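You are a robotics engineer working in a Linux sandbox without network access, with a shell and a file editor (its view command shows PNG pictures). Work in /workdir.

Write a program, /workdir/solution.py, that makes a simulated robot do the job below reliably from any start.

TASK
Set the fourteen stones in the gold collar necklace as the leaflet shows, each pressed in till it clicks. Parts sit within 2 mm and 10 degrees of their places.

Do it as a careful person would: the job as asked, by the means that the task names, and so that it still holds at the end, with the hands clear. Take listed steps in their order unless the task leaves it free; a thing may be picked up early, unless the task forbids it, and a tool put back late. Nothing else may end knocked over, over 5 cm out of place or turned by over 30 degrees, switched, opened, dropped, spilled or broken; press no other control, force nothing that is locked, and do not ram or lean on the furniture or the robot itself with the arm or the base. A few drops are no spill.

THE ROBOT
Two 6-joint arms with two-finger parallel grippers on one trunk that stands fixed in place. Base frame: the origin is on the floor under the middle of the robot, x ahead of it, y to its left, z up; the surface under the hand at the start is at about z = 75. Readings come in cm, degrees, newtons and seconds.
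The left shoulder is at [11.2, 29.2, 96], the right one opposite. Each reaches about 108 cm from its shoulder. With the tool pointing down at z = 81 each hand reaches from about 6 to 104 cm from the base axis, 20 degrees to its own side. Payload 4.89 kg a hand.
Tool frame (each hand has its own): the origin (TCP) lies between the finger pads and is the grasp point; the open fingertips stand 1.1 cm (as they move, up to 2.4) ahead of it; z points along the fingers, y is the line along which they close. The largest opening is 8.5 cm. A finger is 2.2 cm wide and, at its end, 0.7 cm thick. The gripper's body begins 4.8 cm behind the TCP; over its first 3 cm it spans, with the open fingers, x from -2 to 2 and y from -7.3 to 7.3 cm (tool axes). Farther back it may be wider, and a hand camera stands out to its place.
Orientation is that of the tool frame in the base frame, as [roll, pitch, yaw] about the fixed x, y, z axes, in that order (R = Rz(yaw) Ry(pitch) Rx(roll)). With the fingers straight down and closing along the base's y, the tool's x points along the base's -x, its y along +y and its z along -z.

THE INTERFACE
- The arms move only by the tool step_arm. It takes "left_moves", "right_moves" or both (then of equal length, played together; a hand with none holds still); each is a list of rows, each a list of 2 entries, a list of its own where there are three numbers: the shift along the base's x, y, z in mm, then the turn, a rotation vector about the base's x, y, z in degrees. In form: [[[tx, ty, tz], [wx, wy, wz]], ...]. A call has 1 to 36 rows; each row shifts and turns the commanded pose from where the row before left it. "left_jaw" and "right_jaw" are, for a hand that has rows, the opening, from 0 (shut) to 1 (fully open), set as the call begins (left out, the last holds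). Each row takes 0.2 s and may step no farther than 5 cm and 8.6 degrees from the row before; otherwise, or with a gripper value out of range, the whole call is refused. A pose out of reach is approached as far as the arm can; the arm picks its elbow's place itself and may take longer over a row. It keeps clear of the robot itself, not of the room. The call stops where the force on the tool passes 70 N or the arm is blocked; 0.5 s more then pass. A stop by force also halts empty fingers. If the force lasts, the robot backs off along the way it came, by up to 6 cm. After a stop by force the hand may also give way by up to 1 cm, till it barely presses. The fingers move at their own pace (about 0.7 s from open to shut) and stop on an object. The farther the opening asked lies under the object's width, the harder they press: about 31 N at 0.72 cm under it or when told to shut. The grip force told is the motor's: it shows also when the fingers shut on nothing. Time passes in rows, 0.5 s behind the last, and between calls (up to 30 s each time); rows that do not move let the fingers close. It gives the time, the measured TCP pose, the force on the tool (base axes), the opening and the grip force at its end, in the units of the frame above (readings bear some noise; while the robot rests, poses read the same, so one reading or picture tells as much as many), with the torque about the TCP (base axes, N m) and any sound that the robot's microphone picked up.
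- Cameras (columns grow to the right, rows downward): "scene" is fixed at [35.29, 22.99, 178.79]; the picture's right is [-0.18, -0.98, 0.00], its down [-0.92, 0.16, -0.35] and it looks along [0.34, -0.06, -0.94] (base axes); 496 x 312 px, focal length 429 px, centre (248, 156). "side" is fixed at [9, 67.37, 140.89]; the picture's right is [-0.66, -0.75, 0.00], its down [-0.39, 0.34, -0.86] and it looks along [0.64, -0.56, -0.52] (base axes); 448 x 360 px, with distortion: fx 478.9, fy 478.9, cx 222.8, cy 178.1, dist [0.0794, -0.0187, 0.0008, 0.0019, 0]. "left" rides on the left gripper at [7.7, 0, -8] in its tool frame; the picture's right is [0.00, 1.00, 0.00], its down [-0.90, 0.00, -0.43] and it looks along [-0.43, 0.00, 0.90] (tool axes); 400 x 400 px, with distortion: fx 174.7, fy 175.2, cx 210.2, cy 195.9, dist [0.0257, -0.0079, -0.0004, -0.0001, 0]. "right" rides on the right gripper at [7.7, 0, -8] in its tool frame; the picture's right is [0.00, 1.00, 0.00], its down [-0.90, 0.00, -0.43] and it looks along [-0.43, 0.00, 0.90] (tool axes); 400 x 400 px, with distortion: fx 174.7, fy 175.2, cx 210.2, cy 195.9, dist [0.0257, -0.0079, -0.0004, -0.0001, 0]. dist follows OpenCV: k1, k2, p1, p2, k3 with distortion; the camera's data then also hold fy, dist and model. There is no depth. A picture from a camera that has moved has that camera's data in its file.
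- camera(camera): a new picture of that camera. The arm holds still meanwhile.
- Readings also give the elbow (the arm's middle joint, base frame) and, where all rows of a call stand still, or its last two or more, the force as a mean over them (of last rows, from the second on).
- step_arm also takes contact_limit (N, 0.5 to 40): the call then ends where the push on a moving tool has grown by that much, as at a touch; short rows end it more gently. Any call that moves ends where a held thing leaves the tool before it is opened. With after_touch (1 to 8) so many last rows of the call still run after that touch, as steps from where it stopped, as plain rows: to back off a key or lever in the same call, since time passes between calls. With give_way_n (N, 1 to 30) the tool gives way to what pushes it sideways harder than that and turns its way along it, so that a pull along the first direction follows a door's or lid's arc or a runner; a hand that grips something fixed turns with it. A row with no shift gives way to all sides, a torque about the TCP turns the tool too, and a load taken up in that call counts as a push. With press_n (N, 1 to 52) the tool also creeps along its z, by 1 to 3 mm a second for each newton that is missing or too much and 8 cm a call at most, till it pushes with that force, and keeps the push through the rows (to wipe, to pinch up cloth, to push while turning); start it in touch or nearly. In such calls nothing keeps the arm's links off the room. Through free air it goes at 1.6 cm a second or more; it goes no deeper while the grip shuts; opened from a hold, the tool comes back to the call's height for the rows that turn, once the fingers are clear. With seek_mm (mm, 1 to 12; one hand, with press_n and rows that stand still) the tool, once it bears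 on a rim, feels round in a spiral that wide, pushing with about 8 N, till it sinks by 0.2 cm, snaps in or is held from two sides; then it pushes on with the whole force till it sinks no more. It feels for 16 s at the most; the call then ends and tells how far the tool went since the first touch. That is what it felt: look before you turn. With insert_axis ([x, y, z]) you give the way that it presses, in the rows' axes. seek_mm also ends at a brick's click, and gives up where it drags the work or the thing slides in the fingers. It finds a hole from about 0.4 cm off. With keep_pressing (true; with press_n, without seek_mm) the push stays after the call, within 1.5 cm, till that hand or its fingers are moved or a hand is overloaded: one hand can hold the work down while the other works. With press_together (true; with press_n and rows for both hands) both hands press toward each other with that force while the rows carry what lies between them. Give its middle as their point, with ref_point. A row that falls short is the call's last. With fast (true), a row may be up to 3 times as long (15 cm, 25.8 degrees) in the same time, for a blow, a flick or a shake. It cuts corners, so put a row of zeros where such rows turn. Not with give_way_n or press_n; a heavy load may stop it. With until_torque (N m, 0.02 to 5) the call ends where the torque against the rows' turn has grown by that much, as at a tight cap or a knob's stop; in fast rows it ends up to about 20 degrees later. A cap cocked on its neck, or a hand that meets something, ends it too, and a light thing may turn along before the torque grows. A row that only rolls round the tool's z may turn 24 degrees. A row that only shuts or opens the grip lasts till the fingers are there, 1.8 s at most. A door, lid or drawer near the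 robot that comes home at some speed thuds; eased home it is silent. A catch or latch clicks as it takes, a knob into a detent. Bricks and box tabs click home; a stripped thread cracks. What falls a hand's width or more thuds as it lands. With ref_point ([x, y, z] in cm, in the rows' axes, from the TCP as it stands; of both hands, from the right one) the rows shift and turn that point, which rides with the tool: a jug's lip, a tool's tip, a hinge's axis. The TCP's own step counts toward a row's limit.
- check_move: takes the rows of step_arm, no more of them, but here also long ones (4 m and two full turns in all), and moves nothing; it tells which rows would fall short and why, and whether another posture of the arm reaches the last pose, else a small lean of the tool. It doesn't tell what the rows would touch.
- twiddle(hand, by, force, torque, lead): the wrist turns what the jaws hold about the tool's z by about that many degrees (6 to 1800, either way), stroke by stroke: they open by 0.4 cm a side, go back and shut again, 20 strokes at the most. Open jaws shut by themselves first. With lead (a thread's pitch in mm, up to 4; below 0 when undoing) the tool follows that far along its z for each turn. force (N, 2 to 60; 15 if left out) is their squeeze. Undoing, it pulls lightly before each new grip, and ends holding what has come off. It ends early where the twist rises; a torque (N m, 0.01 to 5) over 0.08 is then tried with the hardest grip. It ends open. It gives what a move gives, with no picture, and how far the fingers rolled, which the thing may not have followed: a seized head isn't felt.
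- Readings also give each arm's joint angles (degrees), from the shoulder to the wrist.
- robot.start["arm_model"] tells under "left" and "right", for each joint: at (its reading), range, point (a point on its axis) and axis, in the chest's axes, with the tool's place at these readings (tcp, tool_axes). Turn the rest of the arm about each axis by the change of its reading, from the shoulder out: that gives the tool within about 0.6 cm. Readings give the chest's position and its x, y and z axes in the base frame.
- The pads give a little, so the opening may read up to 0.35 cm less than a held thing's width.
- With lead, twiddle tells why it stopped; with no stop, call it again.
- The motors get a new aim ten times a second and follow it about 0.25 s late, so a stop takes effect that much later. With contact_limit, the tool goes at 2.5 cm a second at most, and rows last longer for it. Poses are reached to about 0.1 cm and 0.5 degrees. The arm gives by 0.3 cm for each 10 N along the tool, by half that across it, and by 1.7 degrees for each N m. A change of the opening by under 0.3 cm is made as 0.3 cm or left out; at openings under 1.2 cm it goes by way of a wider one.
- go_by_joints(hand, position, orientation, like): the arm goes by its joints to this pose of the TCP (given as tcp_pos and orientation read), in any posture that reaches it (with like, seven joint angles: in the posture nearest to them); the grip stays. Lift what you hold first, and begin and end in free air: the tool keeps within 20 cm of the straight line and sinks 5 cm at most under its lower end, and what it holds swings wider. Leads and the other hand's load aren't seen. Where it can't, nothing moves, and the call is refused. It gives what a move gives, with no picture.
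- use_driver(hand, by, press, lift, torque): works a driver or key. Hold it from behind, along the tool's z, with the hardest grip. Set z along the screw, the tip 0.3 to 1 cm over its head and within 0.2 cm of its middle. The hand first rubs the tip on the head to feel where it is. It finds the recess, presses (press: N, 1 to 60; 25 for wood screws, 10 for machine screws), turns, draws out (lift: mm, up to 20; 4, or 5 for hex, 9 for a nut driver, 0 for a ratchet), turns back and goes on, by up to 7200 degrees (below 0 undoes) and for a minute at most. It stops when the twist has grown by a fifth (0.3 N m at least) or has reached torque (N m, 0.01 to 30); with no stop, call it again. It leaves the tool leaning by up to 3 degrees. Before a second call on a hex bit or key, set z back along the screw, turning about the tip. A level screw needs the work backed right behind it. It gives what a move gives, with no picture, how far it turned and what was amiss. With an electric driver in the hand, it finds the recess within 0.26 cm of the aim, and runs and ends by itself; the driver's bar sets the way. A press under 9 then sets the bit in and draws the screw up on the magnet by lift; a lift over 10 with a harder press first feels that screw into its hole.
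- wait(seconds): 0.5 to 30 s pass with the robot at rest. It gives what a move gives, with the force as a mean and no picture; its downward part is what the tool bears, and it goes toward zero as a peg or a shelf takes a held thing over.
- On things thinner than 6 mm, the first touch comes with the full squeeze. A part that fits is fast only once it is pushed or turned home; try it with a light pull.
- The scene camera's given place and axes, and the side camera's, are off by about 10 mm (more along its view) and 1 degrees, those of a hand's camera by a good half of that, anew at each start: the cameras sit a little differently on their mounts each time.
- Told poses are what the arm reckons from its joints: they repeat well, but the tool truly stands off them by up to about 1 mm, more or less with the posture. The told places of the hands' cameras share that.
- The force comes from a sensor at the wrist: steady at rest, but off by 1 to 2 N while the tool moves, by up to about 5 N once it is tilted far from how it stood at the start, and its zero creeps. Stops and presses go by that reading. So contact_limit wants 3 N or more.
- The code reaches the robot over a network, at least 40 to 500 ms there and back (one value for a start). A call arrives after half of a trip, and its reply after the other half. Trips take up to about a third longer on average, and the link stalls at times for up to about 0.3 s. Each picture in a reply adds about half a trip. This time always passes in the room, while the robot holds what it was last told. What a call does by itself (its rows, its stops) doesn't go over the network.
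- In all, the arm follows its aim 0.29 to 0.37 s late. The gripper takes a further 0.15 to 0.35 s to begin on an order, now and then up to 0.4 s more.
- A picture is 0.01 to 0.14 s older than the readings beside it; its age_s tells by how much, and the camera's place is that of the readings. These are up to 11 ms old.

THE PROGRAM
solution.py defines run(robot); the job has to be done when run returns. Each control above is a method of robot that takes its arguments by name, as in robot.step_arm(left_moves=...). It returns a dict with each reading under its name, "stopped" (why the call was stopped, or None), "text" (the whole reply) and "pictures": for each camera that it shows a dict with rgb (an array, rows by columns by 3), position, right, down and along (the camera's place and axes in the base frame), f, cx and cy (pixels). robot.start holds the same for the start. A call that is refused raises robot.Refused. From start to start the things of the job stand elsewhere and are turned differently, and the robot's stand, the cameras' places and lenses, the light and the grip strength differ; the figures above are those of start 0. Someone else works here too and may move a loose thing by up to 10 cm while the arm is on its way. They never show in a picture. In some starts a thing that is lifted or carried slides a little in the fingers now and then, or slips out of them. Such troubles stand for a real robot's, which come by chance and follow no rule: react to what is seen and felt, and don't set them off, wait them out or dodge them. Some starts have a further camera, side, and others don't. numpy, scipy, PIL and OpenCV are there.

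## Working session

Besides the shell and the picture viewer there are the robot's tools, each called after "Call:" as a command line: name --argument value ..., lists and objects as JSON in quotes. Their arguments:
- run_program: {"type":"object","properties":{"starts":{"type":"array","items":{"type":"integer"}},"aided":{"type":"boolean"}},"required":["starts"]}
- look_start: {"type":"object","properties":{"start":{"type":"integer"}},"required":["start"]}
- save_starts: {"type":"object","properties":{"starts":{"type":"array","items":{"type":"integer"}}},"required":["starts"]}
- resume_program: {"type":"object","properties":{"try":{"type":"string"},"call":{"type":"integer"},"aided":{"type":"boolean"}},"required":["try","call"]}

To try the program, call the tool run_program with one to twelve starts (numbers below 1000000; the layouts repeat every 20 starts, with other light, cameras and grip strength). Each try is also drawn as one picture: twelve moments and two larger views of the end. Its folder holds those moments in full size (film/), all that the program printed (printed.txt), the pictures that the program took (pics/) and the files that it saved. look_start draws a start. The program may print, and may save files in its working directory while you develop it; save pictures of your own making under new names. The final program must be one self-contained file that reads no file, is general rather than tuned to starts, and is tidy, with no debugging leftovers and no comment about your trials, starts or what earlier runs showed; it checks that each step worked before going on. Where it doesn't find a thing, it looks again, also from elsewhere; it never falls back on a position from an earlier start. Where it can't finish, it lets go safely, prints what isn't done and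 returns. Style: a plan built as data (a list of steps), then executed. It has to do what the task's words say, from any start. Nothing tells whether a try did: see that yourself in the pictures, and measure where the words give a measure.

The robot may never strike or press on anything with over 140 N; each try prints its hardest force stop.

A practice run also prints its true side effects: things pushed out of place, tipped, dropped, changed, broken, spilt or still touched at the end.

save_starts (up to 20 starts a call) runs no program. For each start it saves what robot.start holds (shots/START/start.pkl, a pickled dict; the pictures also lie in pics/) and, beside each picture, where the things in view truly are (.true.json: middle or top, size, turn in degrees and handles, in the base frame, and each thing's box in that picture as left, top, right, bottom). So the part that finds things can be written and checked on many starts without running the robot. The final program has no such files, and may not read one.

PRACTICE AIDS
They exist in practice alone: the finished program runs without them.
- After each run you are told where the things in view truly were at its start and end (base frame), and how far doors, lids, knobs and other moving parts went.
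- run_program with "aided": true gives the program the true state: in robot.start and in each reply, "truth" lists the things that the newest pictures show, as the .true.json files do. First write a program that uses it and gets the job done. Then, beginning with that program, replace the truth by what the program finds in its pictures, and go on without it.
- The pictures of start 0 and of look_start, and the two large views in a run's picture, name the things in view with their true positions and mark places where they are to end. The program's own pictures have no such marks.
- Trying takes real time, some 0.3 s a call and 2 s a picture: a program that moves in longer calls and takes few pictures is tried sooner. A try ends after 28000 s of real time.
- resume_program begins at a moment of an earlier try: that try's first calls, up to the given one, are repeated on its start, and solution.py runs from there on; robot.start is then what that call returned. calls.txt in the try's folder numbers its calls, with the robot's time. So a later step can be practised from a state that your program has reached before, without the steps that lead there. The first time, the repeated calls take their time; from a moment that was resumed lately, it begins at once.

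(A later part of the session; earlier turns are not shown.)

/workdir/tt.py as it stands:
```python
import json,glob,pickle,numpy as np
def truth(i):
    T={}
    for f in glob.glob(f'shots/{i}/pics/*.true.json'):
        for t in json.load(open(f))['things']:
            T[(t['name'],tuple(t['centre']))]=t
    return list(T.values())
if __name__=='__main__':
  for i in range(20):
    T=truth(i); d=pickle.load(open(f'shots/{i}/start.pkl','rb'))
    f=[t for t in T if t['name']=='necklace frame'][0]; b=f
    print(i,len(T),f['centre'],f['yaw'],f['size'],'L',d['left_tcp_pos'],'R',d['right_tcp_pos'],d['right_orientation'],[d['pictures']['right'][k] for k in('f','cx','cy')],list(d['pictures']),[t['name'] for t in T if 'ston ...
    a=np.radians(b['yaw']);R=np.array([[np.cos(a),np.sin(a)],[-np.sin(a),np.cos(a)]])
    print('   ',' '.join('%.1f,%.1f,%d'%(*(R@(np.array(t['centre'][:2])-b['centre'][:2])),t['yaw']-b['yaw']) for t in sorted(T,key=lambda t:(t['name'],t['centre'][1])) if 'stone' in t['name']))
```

```bash
cd /workdir; python3 -c "
from tt import *
for i in range(20):
    T=truth(i); d=pickle.load(open(f'shots/{i}/start.pkl','rb'))
    print(i,len(T),[{k:v for k,v in t.items() if k not in('box','foot_top_z','tilt')} for t in T if 'stone' not in t['name']][:1 if i!=3 else 3],'L',d['left_tcp_pos'],'R',d['right_tcp_pos'],[d['pictures']['right'][k] for k in('f','cx','cy')],len(d['pictures']))
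"
```

```text
0 16 [{'name': 'necklace frame', 'centre': [69.4, 8.0, 77.8], 'size': [20.8, 18.5, 0.5], 'yaw': -90.0}] L [61.21, 50.09, 110.95] R [55.39, -8.25, 104.74] [174.7, 210.2, 195.9] 4
1 16 [{'name': 'necklace frame', 'centre': [69.3, -7.0, 77.8], 'size': [20.8, 18.5, 0.5], 'yaw': -90.0}] L [62.55, 32.44, 111.0] R [59.0, -19.81, 104.01] [174.7, 210.2, 195.9] 4
2 16 [{'name': 'necklace frame', 'centre': [64.3, -12.0, 77.8], 'size': [20.8, 18.5, 0.5], 'yaw': -90.0}] L [50.38, 24.58, 105.25] R [50.76, -23.71, 102.1] [174.7, 210.2, 195.9] 4
3 16 [{'name': 'necklace leaflet', 'centre': [82.8, -28.3, 93.5], 'size': [30.0, 25.3, 36.9], 'yaw': -90.0}, {'name': 'label printer print button', 'centre': [81.9, -8.8, 83.7], 'handles': [[81.9, -8.8, 84.0]], 'moves': 'slides', 'axis': [0.0, 0.0, -1.0], 'now': -0.0, 'shut_open': [0.0, 0.2]}] L [52.36, 19.99, 104.1] R [67.56, -23.94, 101.85] [174.7, 210.2, 195.9] 4
4 16 [{'name': 'thank you card', 'centre': [60.0, 42.5, 75.0], 'size': [12.7, 7.6, 0.1], 'yaw': -94.0}] L [47.22, 43.27, 103.83] R [55.57, -7.44, 109.43] [174.7, 210.2, 195.9] 4
5 16 [{'name': 'thank you card', 'centre': [75.0, 27.5, 75.0], 'size': [12.7, 7.6, 0.1], 'yaw': -94.0}] L [58.66, 27.18, 106.28] R [58.24, -20.03, 110.24] [174.7, 210.2, 195.9] 4
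6 16 [{'name': 'thank you card', 'centre': [60.0, 37.5, 75.0], 'size': [12.7, 7.6, 0.1], 'yaw': -94.0}] L [62.8, 40.67, 102.96] R [54.3, -13.9, 102.5] [174.7, 210.2, 195.9] 4
7 16 [{'name': 'eyelet press lever', 'centre': [81.8, 50.0, 100.5], 'handles': [[79.1, 50.0, 103.9]], 'moves': 'turns', 'axis': [0.0, -1.0, 0.0], 'pivot': [89.0, 50.0, 91.4], 'now': -0.0, 'shut_open': [0.0, 50.0]}] L [70.79, 37.16, 101.66] R [52.11, -20.63, 105.69] [174.7, 210.2, 195.9] 4
8 16 [{'name': 'stationery box', 'centre': [91.2, -33.3, 124.2], 'size': [10.0, 14.0, 4.5], 'yaw': -90.0}] L [55.7, 21.91, 106.76] R [67.28, -31.27, 108.64] [174.7, 210.2, 195.9] 4
9 16 [{'name': 'tape roll', 'centre': [87.4, -13.0, 123.2], 'size': [9.0, 10.1, 2.5], 'yaw': -91.0}] L [53.86, 33.91, 109.49] R [55.0, -11.01, 111.57] [174.7, 210.2, 195.9] 4
10 16 [{'name': 'thank you card', 'centre': [60.0, 27.5, 75.0], 'size': [12.7, 7.6, 0.1], 'yaw': -94.0}] L [57.51, 24.0, 104.72] R [54.17, -14.31, 110.88] [174.7, 210.2, 195.9] 4
11 16 [{'name': 'eyelet press lever', 'centre': [81.8, 60.0, 100.5], 'handles': [[79.1, 60.0, 103.9]], 'moves': 'turns', 'axis': [0.0, -1.0, 0.0], 'pivot': [89.0, 60.0, 91.4], 'now': -0.0, 'shut_open': [0.0, 50.0]}] L [62.69, 43.49, 108.5] R [55.46, -8.34, 102.24] [174.7, 210.2, 195.9] 4
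12 16 [{'name': 'necklace frame', 'centre': [69.3, -2.0, 77.8], 'size': [20.8, 18.5, 0.5], 'yaw': -90.0}] L [59.51, 31.83, 111.18] R [60.0, -11.76, 101.72] [174.7, 210.2, 195.9] 4
13 16 [{'name': 'order slip', 'centre': [69.5, 47.0, 75.0], 'size': [12.0, 8.0, 0.1], 'yaw': -90.0}] L [67.9, 40.25, 105.83] R [54.35, -13.7, 108.07] [174.7, 210.2, 195.9] 4
14 16 [{'name': 'eyelet press lever', 'centre': [86.8, 45.0, 100.5], 'handles': [[84.1, 45.0, 103.9]], 'moves': 'turns', 'axis': [0.0, -1.0, 0.0], 'pivot': [94.0, 45.0, 91.4], 'now': -0.0, 'shut_open': [0.0, 50.0]}] L [67.0, 22.83, 105.37] R [49.36, -26.48, 109.62] [174.7, 210.2, 195.9] 4
15 16 [{'name': 'order slip', 'centre': [64.5, 52.0, 75.0], 'size': [12.0, 8.0, 0.1], 'yaw': -90.0}] L [63.07, 49.11, 104.01] R [55.52, -7.55, 110.25] [174.7, 210.2, 195.9] 4
16 16 [{'name': 'thank you card', 'centre': [70.0, 27.5, 75.0], 'size': [12.7, 7.6, 0.1], 'yaw': -94.0}] L [69.77, 29.87, 101.21] R [51.6, -21.87, 109.5] [174.7, 210.2, 195.9] 4
17 16 [{'name': 'thank you card', 'centre': [75.0, 42.5, 75.0], 'size': [12.7, 7.6, 0.1], 'yaw': -94.0}] L [52.08, 39.13, 102.79] R [54.65, -12.56, 111.31] [174.7, 210.2, 195.9] 4
18 16 [{'name': 'necklace frame', 'centre': [69.4, 3.0, 77.8], 'size': [20.8, 18.5, 0.5], 'yaw': -90.0}] L [52.25, 34.24, 104.83] R [55.12, -10.04, 103.46] [174.7, 210.2, 195.9] 4
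19 16 [{'name': 'thank you card', 'centre': [70.0, 27.5, 75.0], 'size': [12.7, 7.6, 0.1], 'yaw': -94.0}] L [67.85, 26.78, 104.62] R [53.61, -16.37, 105.43] [174.7, 210.2, 195.9] 4
```

```bash
cd /workdir; python3 -c "
from tt import *
for i in range(20):
    T=truth(i); S=sorted([t for t in T if 'stone' in t['name']],key=lambda t:(t['name'],t['centre'][1]))
    o=np.array(S[0]['centre'][:2])+[-7.5,15.5]
    print(i,o.round(1),' '.join('%.1f,%.1f,%d'%(*((np.array(t['centre'][:2])-o)),t['yaw']+90) for t in S), set(t['centre'][2] for t in S))
    print('      ',[(t['name'],(np.array(t['centre'])-[*o,0]).round(1).tolist(),t.get('size')) for t in T if 'stone' not in t['name']])
"
```

```text
0 [69.2  8. ] 7.5,-15.5,-5 7.5,15.5,-19 0.5,-21.0,-16 -7.5,15.5,4 2.5,-15.5,11 -5.0,-21.0,12 6.0,21.0,-31 -2.5,-15.5,-31 0.5,21.0,27 -7.5,-15.5,28 -2.5,15.5,33 -5.0,21.0,-1 6.0,-21.0,24 2.5,15.5,-8 {78.1}
       [('necklace frame', [0.2, 0.0, 77.8], [20.8, 18.5, 0.5]), ('necklace board', [0.0, 0.0, 76.7], [50.0, 22.0, 3.4])]
1 [69.2 -7. ] 7.5,-15.5,-5 7.5,15.5,-19 0.5,-21.0,-16 -7.5,15.5,4 2.5,-15.5,11 -5.0,-21.0,12 6.0,21.0,-31 -2.5,-15.5,-31 0.5,21.0,27 -7.5,-15.5,28 -2.5,15.5,33 -5.0,21.0,-1 6.0,-21.0,24 2.5,15.5,-8 {78.1}
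       [('necklace frame', [0.1, 0.0, 77.8], [20.8, 18.5, 0.5]), ('necklace board', [0.0, 0.0, 76.7], [50.0, 22.0, 3.4])]
2 [ 64.2 -12. ] 7.5,-15.5,-5 7.5,15.5,-19 0.5,-21.0,-16 -7.5,15.5,4 2.5,-15.5,11 -5.0,-21.0,12 6.0,21.0,-31 -2.5,-15.5,-31 0.5,21.0,27 -7.5,-15.5,28 -2.5,15.5,33 -5.0,21.0,0 6.0,-21.0,24 2.5,15.5,-8 {78.1}
       [('necklace frame', [0.1, 0.0, 77.8], [20.8, 18.5, 0.5]), ('necklace board', [0.0, 0.0, 76.7], [50.0, 22.0, 3.4])]
3 [59.2 -7. ] 7.5,-15.5,-5 7.5,15.5,-19 0.5,-21.0,-16 -7.5,15.5,4 2.5,-15.5,11 -5.0,-21.0,12 6.0,21.0,-31 -2.5,-15.5,-31 0.5,21.0,27 -7.5,-15.5,28 -2.5,15.5,33 -5.0,21.0,-1 6.0,-21.0,24 2.5,15.5,-8 {78.1}
       [('necklace leaflet', [23.6, -21.3, 93.5], [30.0, 25.3, 36.9]), ('label printer print button', [22.7, -1.8, 83.7], None)]
4 [59.2  8. ] 7.5,-15.5,-5 7.5,15.5,-19 0.5,-21.0,-16 -7.5,15.5,4 2.5,-15.5,11 -5.0,-21.0,12 6.0,21.0,-31 -2.5,-15.5,-31 0.5,21.0,27 -7.5,-15.5,28 -2.5,15.5,33 -5.0,21.0,-1 6.0,-21.0,24 2.5,15.5,-8 {78.1}
       [('thank you card', [0.8, 34.5, 75.0], [12.7, 7.6, 0.1]), ('order slip', [-4.7, 49.0, 75.0], [12.0, 8.0, 0.1])]
5 [74.2 -7. ] 7.5,-15.5,-5 7.5,15.5,-19 0.5,-21.0,-16 -7.5,15.5,4 2.5,-15.5,11 -5.0,-21.0,12 6.0,21.0,-31 -2.5,-15.5,-31 0.5,21.0,27 -7.5,-15.5,28 -2.5,15.5,33 -5.0,21.0,-1 6.0,-21.0,24 2.5,15.5,-8 {78.1}
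       [('thank you card', [0.8, 34.5, 75.0], [12.7, 7.6, 0.1]), ('order slip', [-4.7, 49.0, 75.0], [12.0, 8.0, 0.1])]
6 [59.2  3. ] 7.5,-15.5,-5 7.5,15.5,-19 0.5,-21.0,-16 -7.5,15.5,4 2.5,-15.5,11 -5.0,-21.0,12 6.0,21.0,-31 -2.5,-15.5,-31 0.5,21.0,27 -7.5,-15.5,28 -2.5,15.5,33 -5.0,21.0,-1 6.0,-21.0,24 2.5,15.5,-8 {78.1}
       [('thank you card', [0.8, 34.5, 75.0], [12.7, 7.6, 0.1]), ('seal embosser handle', [25.7, 38.0, 83.4], None)]
7 [59.2 -7. ] 7.5,-15.5,-5 7.5,15.5,-19 0.5,-21.0,-16 -7.5,15.5,4 2.5,-15.5,11 -5.0,-21.0,12 6.0,21.0,-31 -2.5,-15.5,-31 0.5,21.0,27 -7.5,-15.5,28 -2.5,15.5,33 -5.0,21.0,-1 6.0,-21.0,24 2.5,15.5,-8 {78.1}
       [('eyelet press lever', [22.6, 57.0, 100.5], None), ('seal embosser handle', [25.7, 38.0, 83.4], None)]
8 [64.2 -7. ] 7.5,-15.5,-5 7.5,15.5,-19 0.5,-21.0,-16 -7.5,15.5,4 2.5,-15.5,11 -5.0,-21.0,12 6.0,21.0,-31 -2.5,-15.5,-31 0.5,21.0,27 -7.5,-15.5,28 -2.5,15.5,33 -5.0,21.0,-1 6.0,-21.0,24 2.5,15.5,-8 {78.1}
       [('stationery box', [27.0, -26.3, 124.2], [10.0, 14.0, 4.5]), ('necklace leaflet', [23.6, -21.3, 93.5], [30.0, 25.3, 36.9])]
9 [59.2  3. ] 7.5,-15.5,-5 7.5,15.5,-19 0.5,-21.0,-16 -7.5,15.5,4 2.5,-15.5,11 -5.0,-21.0,12 6.0,21.0,-31 -2.5,-15.5,-31 0.5,21.0,27 -7.5,-15.5,28 -2.5,15.5,33 -5.0,21.0,0 6.0,-21.0,24 2.5,15.5,-8 {78.1}
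       [('tape roll', [28.2, -16.0, 123.2], [9.0, 10.1, 2.5]), ('thank you card', [0.8, 34.5, 75.0], [12.7, 7.6, 0.1])]
10 [59.2 -7. ] 7.5,-15.5,-5 7.5,15.5,-19 0.5,-21.0,-16 -7.5,15.5,4 2.5,-15.5,11 -5.0,-21.0,12 6.0,21.0,-31 -2.5,-15.5,-31 0.5,21.0,27 -7.5,-15.5,28 -2.5,15.5,33 -5.0,21.0,-1 6.0,-21.0,24 2.5,15.5,-8 {78.1}
       [('thank you card', [0.8, 34.5, 75.0], [12.7, 7.6, 0.1]), ('code scanner power button', [28.8, 20.0, 101.4], None)]
11 [59.2  3. ] 7.5,-15.5,-5 7.5,15.5,-19 0.5,-21.0,-16 -7.5,15.5,4 2.5,-15.5,11 -5.0,-21.0,12 6.0,21.0,-31 -2.5,-15.5,-31 0.5,21.0,27 -7.5,-15.5,28 -2.5,15.5,33 -5.0,21.0,-1 6.0,-21.0,24 2.5,15.5,-8 {78.1}
       [('eyelet press lever', [22.6, 57.0, 100.5], None), ('necklace frame', [0.2, 0.0, 77.8], [20.8, 18.5, 0.5])]
12 [69.2 -2. ] 7.5,-15.5,-5 7.5,15.5,-19 0.5,-21.0,-16 -7.5,15.5,4 2.5,-15.5,11 -5.0,-21.0,12 6.0,21.0,-31 -2.5,-15.5,-31 0.5,21.0,27 -7.5,-15.5,28 -2.5,15.5,33 -5.0,21.0,-1 6.0,-21.0,24 2.5,15.5,-8 {78.1}
       [('necklace frame', [0.1, 0.0, 77.8], [20.8, 18.5, 0.5]), ('necklace board', [0.0, 0.0, 76.7], [50.0, 22.0, 3.4])]
13 [74.2 -2. ] 7.5,-15.5,-5 7.5,15.5,-19 0.5,-21.0,-16 -7.5,15.5,4 2.5,-15.5,11 -5.0,-21.0,12 6.0,21.0,-31 -2.5,-15.5,-31 0.5,21.0,27 -7.5,-15.5,28 -2.5,15.5,33 -5.0,21.0,-1 6.0,-21.0,24 2.5,15.5,-8 {78.1}
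       [('order slip', [-4.7, 49.0, 75.0], [12.0, 8.0, 0.1]), ('thank you card', [0.8, 34.5, 75.0], [12.7, 7.6, 0.1])]
14 [ 64.2 -12. ] 7.5,-15.5,-5 7.5,15.5,-19 0.5,-21.0,-16 -7.5,15.5,4 2.5,-15.5,11 -5.0,-21.0,12 6.0,21.0,-31 -2.5,-15.5,-31 0.5,21.0,27 -7.5,-15.5,28 -2.5,15.5,33 -5.0,21.0,-1 6.0,-21.0,24 2.5,15.5,-8 {78.1}
       [('eyelet press lever', [22.6, 57.0, 100.5], None), ('code scanner power button', [28.8, 20.0, 101.4], None)]
15 [69.2  3. ] 7.5,-15.5,-5 7.5,15.5,-19 0.5,-21.0,-16 -7.5,15.5,4 2.5,-15.5,11 -5.0,-21.0,12 6.0,21.0,-31 -2.5,-15.5,-31 0.5,21.0,27 -7.5,-15.5,28 -2.5,15.5,33 -5.0,21.0,-1 6.0,-21.0,24 2.5,15.5,-8 {78.1}
       [('order slip', [-4.7, 49.0, 75.0], [12.0, 8.0, 0.1]), ('eyelet press lever', [22.6, 57.0, 100.5], None)]
16 [69.2 -7. ] 7.5,-15.5,-5 7.5,15.5,-19 0.5,-21.0,-16 -7.5,15.5,4 2.5,-15.5,11 -5.0,-21.0,12 6.0,21.0,-31 -2.5,-15.5,-31 0.5,21.0,27 -7.5,-15.5,28 -2.5,15.5,33 -5.0,21.0,-1 6.0,-21.0,24 2.5,15.5,-8 {78.1}
       [('thank you card', [0.8, 34.5, 75.0], [12.7, 7.6, 0.1]), ('hang tag', [7.8, 47.0, 75.0], [9.0, 5.0, 0.1])]
17 [74.2  8. ] 7.5,-15.5,-5 7.5,15.5,-19 0.5,-21.0,-16 -7.5,15.5,4 2.5,-15.5,11 -5.0,-21.0,12 6.0,21.0,-31 -2.5,-15.5,-31 0.5,21.0,27 -7.5,-15.5,28 -2.5,15.5,33 -5.0,21.0,0 6.0,-21.0,24 2.5,15.5,-8 {78.1}
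       [('thank you card', [0.8, 34.5, 75.0], [12.7, 7.6, 0.1]), ('order slip', [-4.7, 49.0, 75.0], [12.0, 8.0, 0.1])]
18 [69.2  3. ] 7.5,-15.5,-5 7.5,15.5,-19 0.5,-21.0,-16 -7.5,15.5,4 2.5,-15.5,11 -5.0,-21.0,12 6.0,21.0,-31 -2.5,-15.5,-31 0.5,21.0,27 -7.5,-15.5,28 -2.5,15.5,33 -5.0,21.0,-1 6.0,-21.0,24 2.5,15.5,-8 {78.1}
       [('necklace frame', [0.2, 0.0, 77.8], [20.8, 18.5, 0.5]), ('necklace board', [0.0, 0.0, 76.7], [50.0, 22.0, 3.4])]
19 [69.2 -7. ] 7.5,-15.5,-5 7.5,15.5,-19 0.5,-21.0,-16 -7.5,15.5,4 2.5,-15.5,11 -5.0,-21.0,12 6.0,21.0,-31 -2.5,-15.5,-31 0.5,21.0,27 -7.5,-15.5,28 -2.5,15.5,33 -5.0,21.0,-1 6.0,-21.0,24 2.5,15.5,-8 {78.1}
       [('thank you card', [0.8, 34.5, 75.0], [12.7, 7.6, 0.1]), ('necklace frame', [0.1, 0.0, 77.8], [20.8, 18.5, 0.5])]
```

```bash
cd /workdir; cat > lib0.py <<'E'
import numpy as np, cv2, pickle
from scipy.spatial.transform import Rotation as Rot
DOWN=np.diag([-1.,1,-1])
def Rz(d): return Rot.from_euler('z',d,degrees=True).as_matrix()
def Ry(d): return Rot.from_euler('y',d,degrees=True).as_matrix()
def Rx(d): return Rot.from_euler('x',d,degrees=True).as_matrix()
class B:
    def __init__(s,robot): s.r=robot; s.last=robot.start; s.n=0
    def pose(s,h): return np.array(s.last[h+'_tcp_pos'],float), Rot.from_euler('xyz',s.last[h+'_orientation'],degrees=True).as_matrix()
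    def move(s,h,p,R=None,jaw=None,step=3.,turn=8.,hold=0,**kw):
        p0,R0=s.pose(h)
        d=np.array(p)-p0; w=np.zeros(3) if R is None else Rot.from_matrix(R@R0.T).as_rotvec(degrees=True)
        n=max(1,int(np.ceil(max(np.linalg.norm(d)/step,np.linalg.norm(w)/turn))))
        rows=[[(d*10/n).tolist(),(w/n).tolist()]]*n+[[[0,0,0],[0,0,0]]]*hold
        for i in range(0,len(rows),36):
            a={h+'_moves':rows[i:i+36]}
            if jaw is not None: a[h+'_jaw']=jaw
            s.last=s.r.step_arm(**a,**kw)
            if s.last['stopped']: print('STOP',s.last['stopped']); break
        return s.last
    def rows(s,h,rows,jaw=None,**kw):
        a={h+'_moves':rows}
        if jaw is not None: a[h+'_jaw']=jaw
        s.last=s.r.step_arm(**a,**kw); return s.last
    def show(s,h,tag=''):
        l=s.last
        print(tag,l['time'],l[h+'_tcp_pos'],l[h+'_orientation'],'F',l[h+'_ft_force'],'T',l[h+'_torque'],'w',l[h+'_width'],l[h+'_gripper_force'],l['stopped'],{k:v for k,v in l.items() if not k.startswith(('left_','right_','chest')) and k not in('text','pictures','time','stopped','truth','arm_model')},list(l.get('pictures',{})))
    def pic(s,c,tag=''):
        r=s.r.camera(camera=c); s.n+=1
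        pickle.dump(dict(r,last={k:v for k,v in s.last.items() if k!='pictures'}),open(f'p{s.n:03d}_{c}_{tag}.pkl','wb')); return r
E
cat lib0.py > solution.py; cat >> solution.py <<'E'
def run(robot):
    b=B(robot); o=np.array([69.2,8,0])
    h='right'
    def cam_at(c,R,**kw): return b.move(h,np.array(c)-R@[7.7,0,-8],R,hold=2,**kw)
    R=Ry(-42)@DOWN
    cam_at(o+[-10,-21.3,104],R); b.show(h); print(b.last['text']); r=b.pic(h,'leaf'); print(r['text'],r.keys())
    for c in ([1,-15,111],[1,-27,111],[-2,-16,101],[-5,-16,92],[-5,-27,92]):
        cam_at(o+c,R); b.show(h); b.pic(h,'leaf')
    b.move(h,o+[-5,-18,92],DOWN,hold=2); b.show(h); b.pic(h,'st')
    b.move(h,o+[2,-18,84],DOWN,hold=2); b.show(h); b.pic(h,'st')
    b.move(h,o+[0,0,90],DOWN,hold=2); b.show(h); b.pic(h,'fr')
    b.move(h,o+[1,0,82],DOWN,hold=2); b.show(h); b.pic(h,'fr')
    R=Ry(25)@DOWN
    cam_at(o+[-4,0,93],R); b.show(h); b.pic(h,'fr')
    b.move(h,o+[1,0,84],DOWN,hold=2,jaw=0.3); b.show(h); b.pic(h,'fr')
    b.move(h,o+[1,0,84],DOWN,hold=5,jaw=0.); b.show(h); b.pic(h,'fr')
    b.pic('side'); b.pic('scene')
E
```

```text
(no output)
```

Call:
run_program --starts '[0]' --aided true

```text
start 0: the program ran to its end; ended at 35 s after 28 calls; force stops 0; side effects: none; picture: runs/002_start0/film.png
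truly, at the start (base frame, cm): purple oblong stone middle [71.7, -7.5, 78.1], turned -79.0 degrees; pink round stone middle [76.7, 23.5, 78.1], turned -109.0 degrees; pink round stone middle [76.7, -7.5, 78.1], turned -95.0 degrees; teal square stone middle [66.7, 23.5, 78.1], turned -57.0 degrees; teal square stone middle [61.7, -7.5, 78.1], turned -62.0 degrees; yellow round stone middle [75.2, -13.0, 78.1], turned -66.0 degrees; yellow round stone middle [71.7, 23.5, 78.1], turned -98.0 degrees; teal teardrop stone middle [64.2, 29.0, 78.1], turned -91.0 degrees; purple oval stone middle [64.2, -13.0, 78.1], turned -78.0 degrees; purple oval stone middle [75.2, 29.0, 78.1], turned -121.0 degrees; pink teardrop stone middle [61.7, 23.5, 78.1], turned -86.0 degrees; pink teardrop stone middle [69.7, -13.0, 78.1], turned -106.0 degrees; teal oval stone middle [69.7, 29.0, 78.1], turned -63.0 degrees; teal oval stone middle [66.7, -7.5, 78.1], turned -121.0 degrees; necklace frame middle [69.4, 8.0, 77.8], turned -90.0 degrees; necklace board middle [69.2, 8.0, 76.7], turned -90.0 degrees
truly, at the end (base frame, cm): purple oblong stone middle [71.7, -7.5, 78.1], turned -79.0 degrees; pink round stone middle [76.7, 23.5, 78.1], turned -109.0 degrees; pink round stone middle [76.7, -7.5, 78.1], turned -95.0 degrees; teal square stone middle [66.7, 23.5, 78.1], turned -57.0 degrees; teal square stone middle [61.7, -7.5, 78.1], turned -62.0 degrees; yellow round stone middle [75.2, -13.0, 78.1], turned -66.0 degrees; yellow round stone middle [71.7, 23.5, 78.1], turned -98.0 degrees; teal teardrop stone middle [64.2, 29.0, 78.1], turned -91.0 degrees; purple oval stone middle [64.2, -13.0, 78.1], turned -78.0 degrees; purple oval stone middle [75.2, 29.0, 78.1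], turned -121.0 degrees; pink teardrop stone middle [61.7, 23.5, 78.1], turned -86.0 degrees; pink teardrop stone middle [69.7, -13.0, 78.1], turned -106.0 degrees; teal oval stone middle [69.7, 29.0, 78.1], turned -63.0 degrees; teal oval stone middle [66.7, -7.5, 78.1], turned -121.0 degrees; necklace frame middle [69.4, 8.0, 77.8], turned -90.0 degrees; necklace board middle [69.2, 8.0, 76.7], turned -90.0 degrees
truly, parts that move: label printer print button slides from 0 (shut) to 2 (open) mm: -0 at the start, -0 to -0 on the way, -0 at the end; eyelet press lever turns from 0 (shut) to 50 (open) degrees: -0 at the start, -0 to -0 on the way, -0 at the end
 8.53
right_gripper_force: 0.2
right_joint angles: [17.1, 19.2, 0.0, 104.0, 163.8, 101.4, 12.7]
right_elbow: [19.21, -37.19, 136.11]
right joints allow a turn about the tool's z of: [160.0, -180.0]
chest position: [0.02, -0.0, 96.0]
chest axes: [[1.0, 0.0, -0.0001], [0.0, 1.0, 0.0], [0.0001, 0.0, 1.0]]
taken dict_keys(['stopped', 'text', 'taken', 'truth', 'pictures'])
 5.1 [81.31, -7.0, 110.22] [179.8, 42.2, 179.9] F [0.5, -0.7, 0.3] T [0.05, 0.07, 0.1] w 8.53 0.1 None {"right joints allow a turn about the tool's z of": [160.0, -190.0]} []
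 7.7 [81.28, -19.0, 110.24] [179.8, 42.2, 179.9] F [0.7, -0.1, -0.4] T [0.0, 0.05, 0.04] w 8.53 0.0 None {"right joints allow a turn about the tool's z of": [160.0, -180.0]} []
 10.5 [78.27, -8.07, 100.21] [-179.7, 41.7, -179.8] F [0.8, -0.1, 0.4] T [0.01, 0.14, 0.06] w 8.53 0.1 None {"right joints allow a turn about the tool's z of": [160.0, -190.0]} []
 13.0 [75.3, -7.98, 91.25] [179.6, 41.8, 179.3] F [0.5, -0.1, 0.6] T [0.01, 0.11, 0.07] w 8.53 0.1 None {"right joints allow a turn about the tool's z of": [160.0, -190.0]} []
 15.4 [75.22, -18.97, 91.2] [-179.6, 42.3, -179.6] F [0.6, -0.4, 0.1] T [0.03, 0.08, 0.06] w 8.53 0.0 None {"right joints allow a turn about the tool's z of": [160.0, -180.0]} []
 18.2 [64.18, -9.98, 92.01] [179.9, 0.0, -180.0] F [0.2, -0.3, 0.3] T [0.06, 0.02, -0.01] w 8.53 0.1 None {"right joints allow a turn about the tool's z of": [150.0, -190.0]} []
 20.7 [71.2, -10.03, 83.96] [179.9, 0.0, -180.0] F [0.0, 0.2, 0.1] T [-0.05, 0.01, 0.0] w 8.53 0.0 None {"right joints allow a turn about the tool's z of": [160.0, -190.0]} []
 23.7 [69.14, 8.01, 89.99] [179.9, 0.0, -180.0] F [0.0, -0.6, 0.4] T [0.08, -0.02, -0.01] w 8.53 0.1 None {"right joints allow a turn about the tool's z of": [140.0, -200.0]} []
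 26.0 [70.28, 8.01, 82.0] [179.9, 0.0, -180.0] F [0.2, -0.2, 0.5] T [0.02, 0.01, 0.0] w 8.53 0.1 None {"right joints allow a turn about the tool's z of": [140.0, -200.0]} []
 28.4 [68.7, 8.03, 82.47] [-179.7, -25.0, -180.0] F [-0.8, 0.5, 0.1] T [-0.07, -0.11, 0.0] w 8.53 0.1 None {"right joints allow a turn about the tool's z of": [150.0, -190.0]} []
 30.8 [70.29, 7.98, 83.99] [-179.9, 0.0, -179.9] F [0.0, 0.1, -0.5] T [-0.02, -0.01, 0.0] w 2.52 0.0 None {"right joints allow a turn about the tool's z of": [140.0, -200.0]} []
 33.3 [70.21, 7.99, 84.01] [-179.9, 0.0, -179.9] F [-0.1, 0.1, -0.2] T [-0.03, -0.01, 0.0] w 0.0 23.7 None {"right joints allow a turn about the tool's z of": [140.0, -200.0]} []
```

```bash
cd /workdir; ls runs/002_start0 runs/002_start0/pics; head -40 runs/002_start0/printed.txt; cat > mont.py <<'E'
import sys,pickle,glob,cv2,numpy as np
def load(f):
    r=pickle.load(open(f,'rb')); p=list(r['pictures'].values())[0]; return p,r
def mont(fs,out,sc=2,cols=2,flip=True,crop=None):
    ims=[]
    for f in fs:
        m=load(f)[0]['rgb'][...,::-1] if f.endswith('pkl') else cv2.imread(f)
        if crop: m=m[crop[1]:crop[3],crop[0]:crop[2]]
        if flip: m=m[::-1,::-1]
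        m=cv2.resize(np.ascontiguousarray(m),None,fx=sc,fy=sc,interpolation=cv2.INTER_CUBIC)
        cv2.putText(m,f.split('/')[-1][:-4],(3,14),0,0.5,(0,255,0),1); ims.append(m)
    while len(ims)%cols: ims.append(ims[0]*0)
    cv2.imwrite(out,np.vstack([np.hstack(ims[i:i+cols]) for i in range(0,len(ims),cols)]))
E
python3 -c "
from mont import *
fs=sorted(glob.glob('runs/002_start0/p*right*.pkl'))
mont(fs[:1],'v/a0.png',3,1)
mont([fs[1],fs[2],fs[3],fs[5]],'v/a.png',2.4,2,crop=(20,20,380,300))
mont(fs[7:13],'v/b.png',1.6,3)
"
```

```text
runs/002_start0:
calls.txt
film
film.png
p001_right_leaf.pkl
p002_right_leaf.pkl
p003_right_leaf.pkl
p004_right_leaf.pkl
p005_right_leaf.pkl
p006_right_leaf.pkl
p007_right_st.pkl
p008_right_st.pkl
p009_right_fr.pkl
p010_right_fr.pkl
p011_right_fr.pkl
p012_right_fr.pkl
p013_right_fr.pkl
p014_side_.pkl
p015_scene_.pkl
pics
printed.txt
solution.py

runs/002_start0/pics:
000_left.json
000_left.png
000_right.json
000_right.png
000_scene.json
000_scene.png
000_side.json
000_side.png
002_right.json
002_right.png
005_right.json
005_right.png
007_right.json
007_right.png
010_right.json
010_right.png
012_right.json
012_right.png
014_right.json
014_right.png
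017_right.json
017_right.png
020_right.json
020_right.png
022_right.json
022_right.png
025_right.json
025_right.png
027_right.json
027_right.png
029_right.json
029_right.png
032_right.json
032_right.png
033_side.json
033_side.png
034_scene.json
034_scene.png
 2.4 [70.25, -13.25, 103.16] [-179.8, 41.9, -179.8] F [0.1, -0.1, 0.0] T [0.01, 0.01, 0.05] w 8.53 0.2 None {"right joints allow a turn about the tool's z of": [160.0, -180.0]} []
time: 2.4
left_tcp_pos: [61.2, 50.12, 110.94]
left_orientation: [180.0, 0.1, -179.9]
left_ft_force: [0.0, -0.3, 0.0]
left_mean force: [-0.03, -0.35, -0.1]
left_torque: [0.05, 0.0, 0.01]
left_width: 8.53
left_gripper_force: 0.1
left_joint angles: [-22.3, 6.8, 0.0, 87.7, 94.6, 90.0, -22.2]
left_elbow: [10.9, 43.3, 138.2]
right_tcp_pos: [70.25, -13.25, 103.16]
right_orientation: [-179.8, 41.9, -179.8]
right_ft_force: [0.1, -0.1, 0.0]
right_mean force: [0.99, -0.59, 0.61]
right_torque: [0.01, 0.01, 0.05]
right_width: 8.53
right_gripper_force: 0.2
right_joint angles: [17.1, 19.2, 0.0, 104.0, 163.8, 101.4, 12.7]
right_elbow: [19.21, -37.19, 136.11]
right joints allow a turn about the tool's z of: [160.0, -180.0]
chest position: [0.02, -0.0, 96.0]
chest axes: [[1.0, 0.0, -0.0001], [0.0, 1.0, 0.0], [0.0001, 0.0, 1.0]]
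taken dict_keys(['stopped', 'text', 'taken', 'truth', 'pictures'])
 5.1 [81.31, -7.0, 110.22] [179.8, 42.2, 179.9] F [0.5, -0.7, 0.3] T [0.05, 0.07, 0.1] w 8.53 0.1 None {"right joints allow a turn about the tool's z of": [160.0, -190.0]} []
 7.7 [81.28, -19.0, 110.24] [179.8, 42.2, 179.9] F [0.7, -0.1, -0.4] T [0.0, 0.05, 0.04] w 8.53 0.0 None {"right joints allow a turn about the tool's z of": [160.0, -180.0]} []
 10.5 [78.27, -8.07, 100.21] [-179.7, 41.7, -179.8] F [0.8, -0.1, 0.4] T [0.01, 0.14, 0.06] w 8.53 0.1 None {"right joints allow a turn about the tool's z of": [160.0, -190.0]} []
 13.0 [75.3, -7.98, 91.25] [179.6, 41.8, 179.3] F [0.5, -0.1, 0.6] T [0.01, 0.11, 0.07] w 8.53 0.1 None {"right joints allow a turn about the tool's z of": [160.0, -190.0]} []
 15.4 [75.22, -18.97, 91.2] [-179.6, 42.3, -179.6] F [0.6, -0.4, 0.1] T [0.03, 0.08, 0.06] w 8.53 0.0 None {"right joints allow a turn about the tool's z of": [160.0, -180.0]} []
 18.2 [64.18, -9.98, 92.01] [179.9, 0.0, -180.0] F [0.2, -0.3, 0.3] T [0.06, 0.02, -0.01] w 8.53 0.1 None {"right joints allow a turn about the tool's z of": [150.0, -190.0]} []
 20.7 [71.2, -10.03, 83.96] [179.9, 0.0, -180.0] F [0.0, 0.2, 0.1] T [-0.05, 0.01, 0.0] w 8.53 0.0 None {"right joints allow a turn about the tool's z of": [160.0, -190.0]} []
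 23.7 [69.14, 8.01, 89.99] [179.9, 0.0, -180.0] F [0.0, -0.6, 0.4] T [0.08, -0.02, -0.01] w 8.53 0.1 None {"right joints allow a turn about the tool's z of": [140.0, -200.0]} []
 26.0 [70.28, 8.01, 82.0] [179.9, 0.0, -180.0] F [0.2, -0.2, 0.5] T [0.02, 0.01, 0.0] w 8.53 0.1 None {"right joints allow a turn about the tool's z of": [140.0, -200.0]} []
 28.4 [68.7, 8.03, 82.47] [-179.7, -25.0, -180.0] F [-0.8, 0.5, 0.1] T [-0.07, -0.11, 0.0] w 8.53 0.1 None {"right joints allow a turn about the tool's z of": [150.0, -190.0]} []
 30.8 [70.29, 7.98, 83.99] [-179.9, 0.0, -179.9] F [0.0, 0.1, -0.5] T [-0.02, -0.01, 0.0] w 2.52 0.0 None {"right joints allow a turn about the tool's z of": [140.0, -200.0]} []
 33.3 [70.21, 7.99, 84.01] [-179.9, 0.0, -179.9] F [-0.1, 0.1, -0.2] T [-0.03, -0.01, 0.0] w 0.0 23.7 None {"right joints allow a turn about the tool's z of": [140.0, -200.0]} []
```

View /workdir/v/a.png

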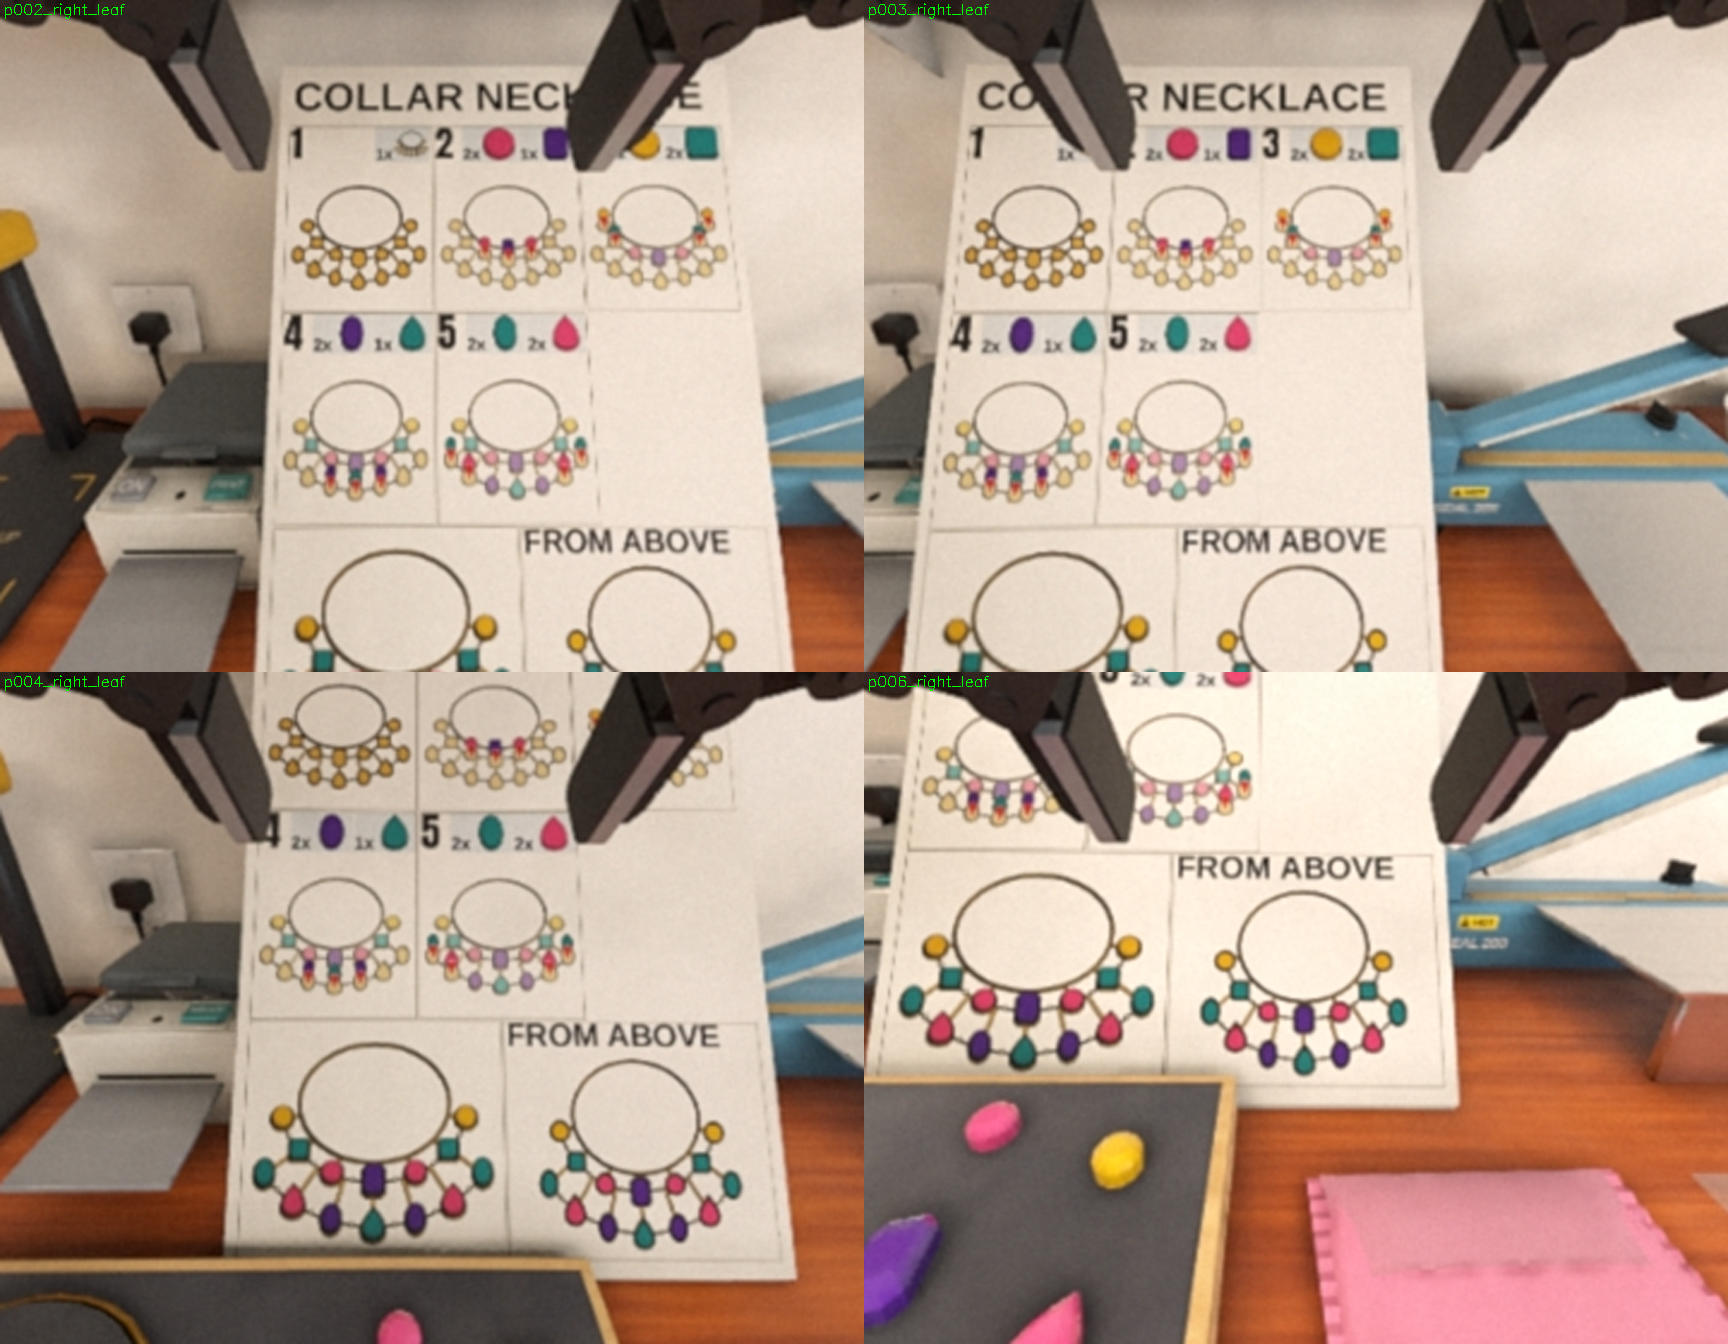

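View /workdir/v/b.png

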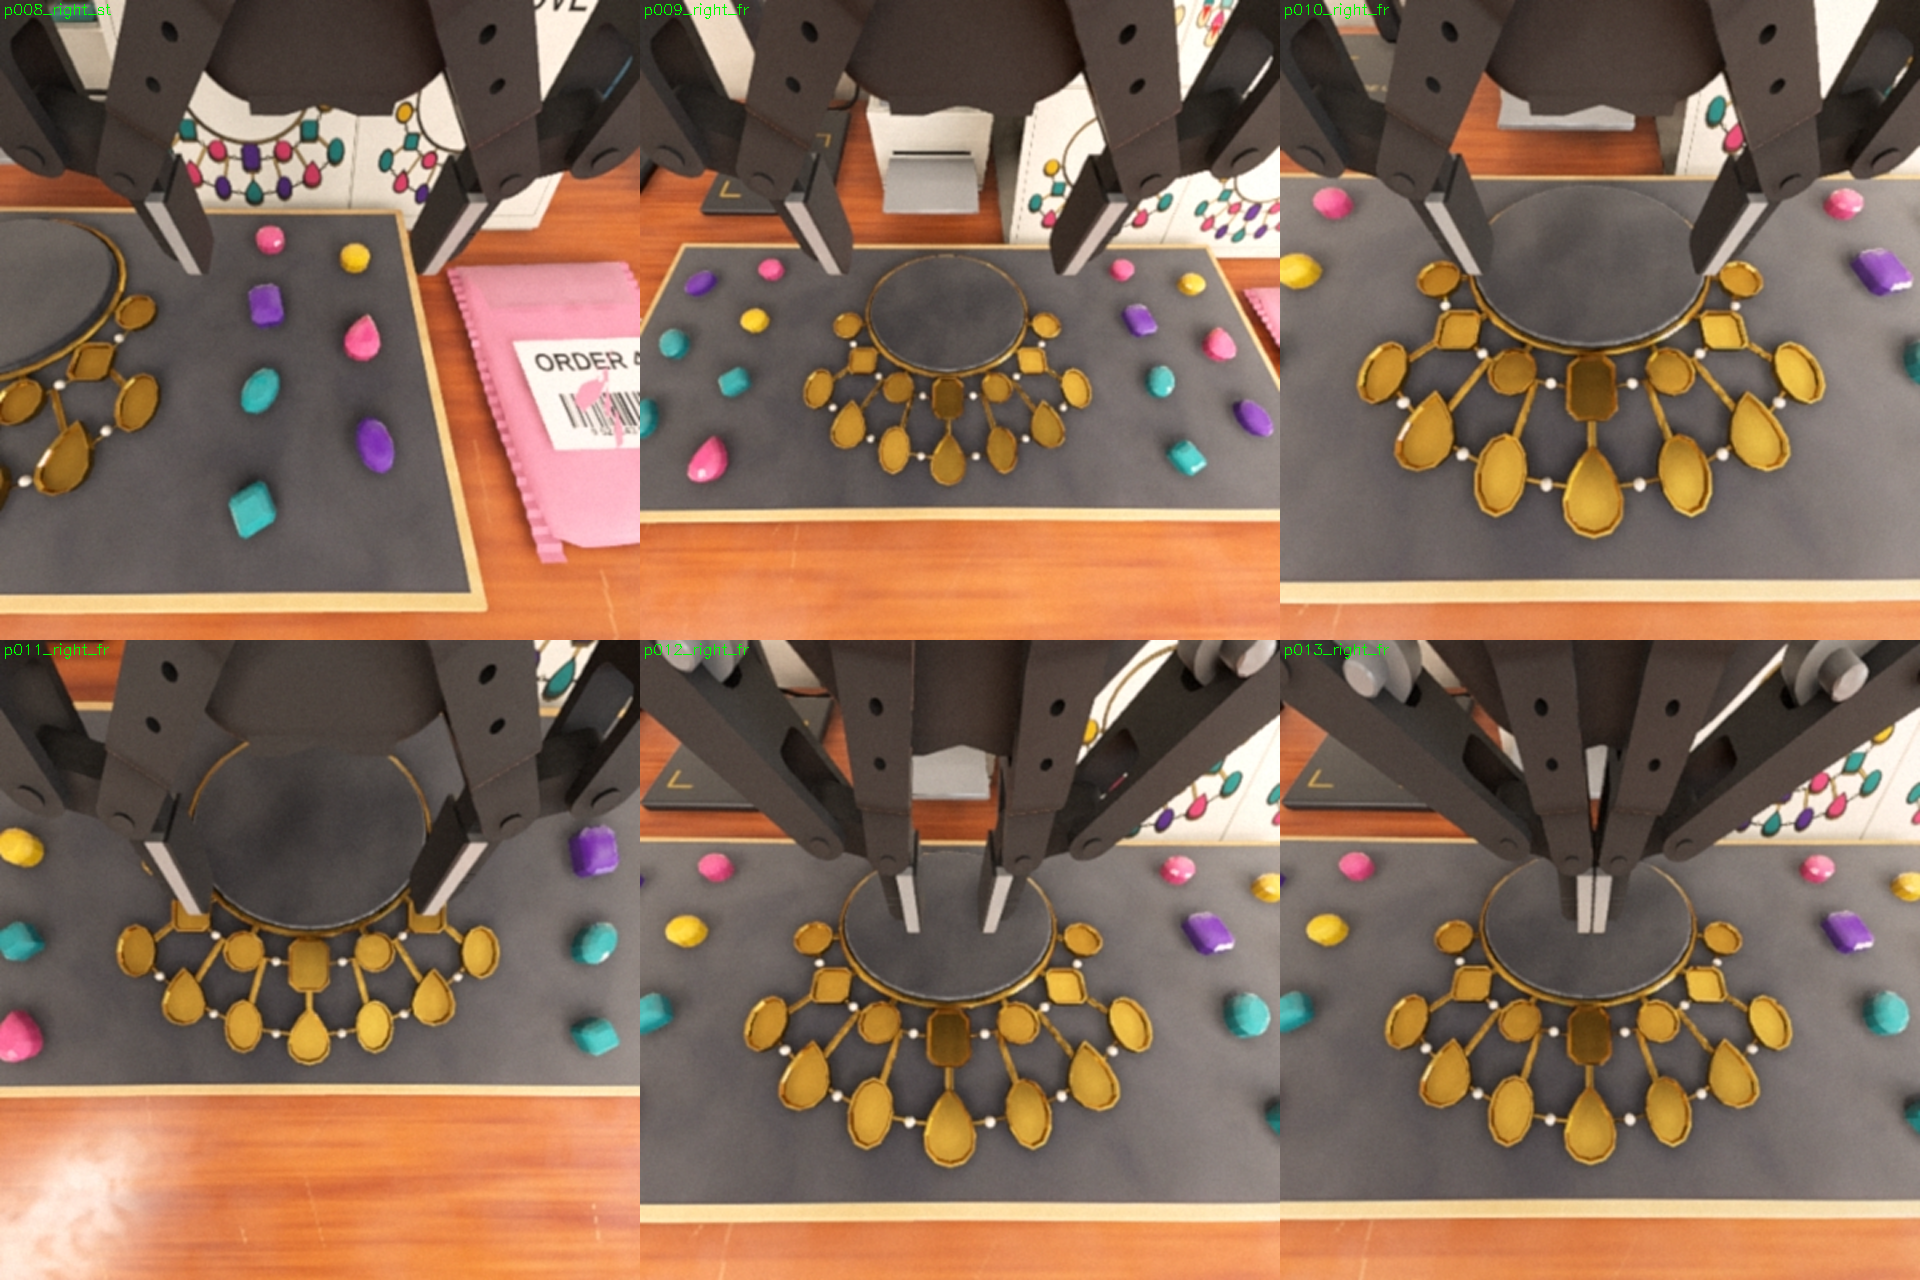

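```bash
cd /workdir; sed -i "s/if not k.startswith(('left_','right_','chest'))/if not k.startswith(('left','right','chest'))/" lib0.py; cat lib0.py > solution.py; cat >> solution.py <<'E'
def run(robot):
    b=B(robot); o=np.array([69.2,8,0])
    for h,sg in (('right',-1),('left',1)):
        def view(t,dist,yaw,pitch,tag):
            R=Rz(yaw)@Ry(pitch)@DOWN
            d=R@np.array([-0.2,0,0.98])
            p=o+[t[0],t[1],77.8]-d*dist-R@[7.7,0,-8]
            p[2]=max(p[2],80.8)
            b.move(h,p,R,hold=3); b.pic(h,tag)
        b.move(h,o+[-5,sg*10,95],DOWN)
        for t,dist,yaw,pitch in (([-3,0],20,0,0),([-3,0],13,0,0),([-3,0],15,0,-15),([-3,0],15,-45,0),([-3,0],15,-90,0),([-3,0],15,45,0),([-3,0],15,90,0),([-3,6],12,0,0),([-3,-6],12,0,0),([-3,0],16,0,25)):
            view(t,dist,yaw,pitch,'fr')
        if h=='right':
            for t in ([-6,0],[-3,6],[-3,-6],[0,6],[0,-6]): view(t,8,0,18,'fr')
        for t,dist,yaw,pitch in (([-4,sg*18],11,0,0),([2,sg*18],11,0,0),([-5,sg*18],8,0,20),([-2,sg*18],8,0,20),([-4,sg*18],8,-sg*90,22),([1,sg*18],8,-sg*90,22),([-4,sg*18],11,-sg*45,0),([-4,sg*18],11,sg*45,0)):
            view(t,dist,yaw,pitch,'st')
        b.move(h,o+[-15,sg*35,100],DOWN)
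E
```

```text
(no output)
```

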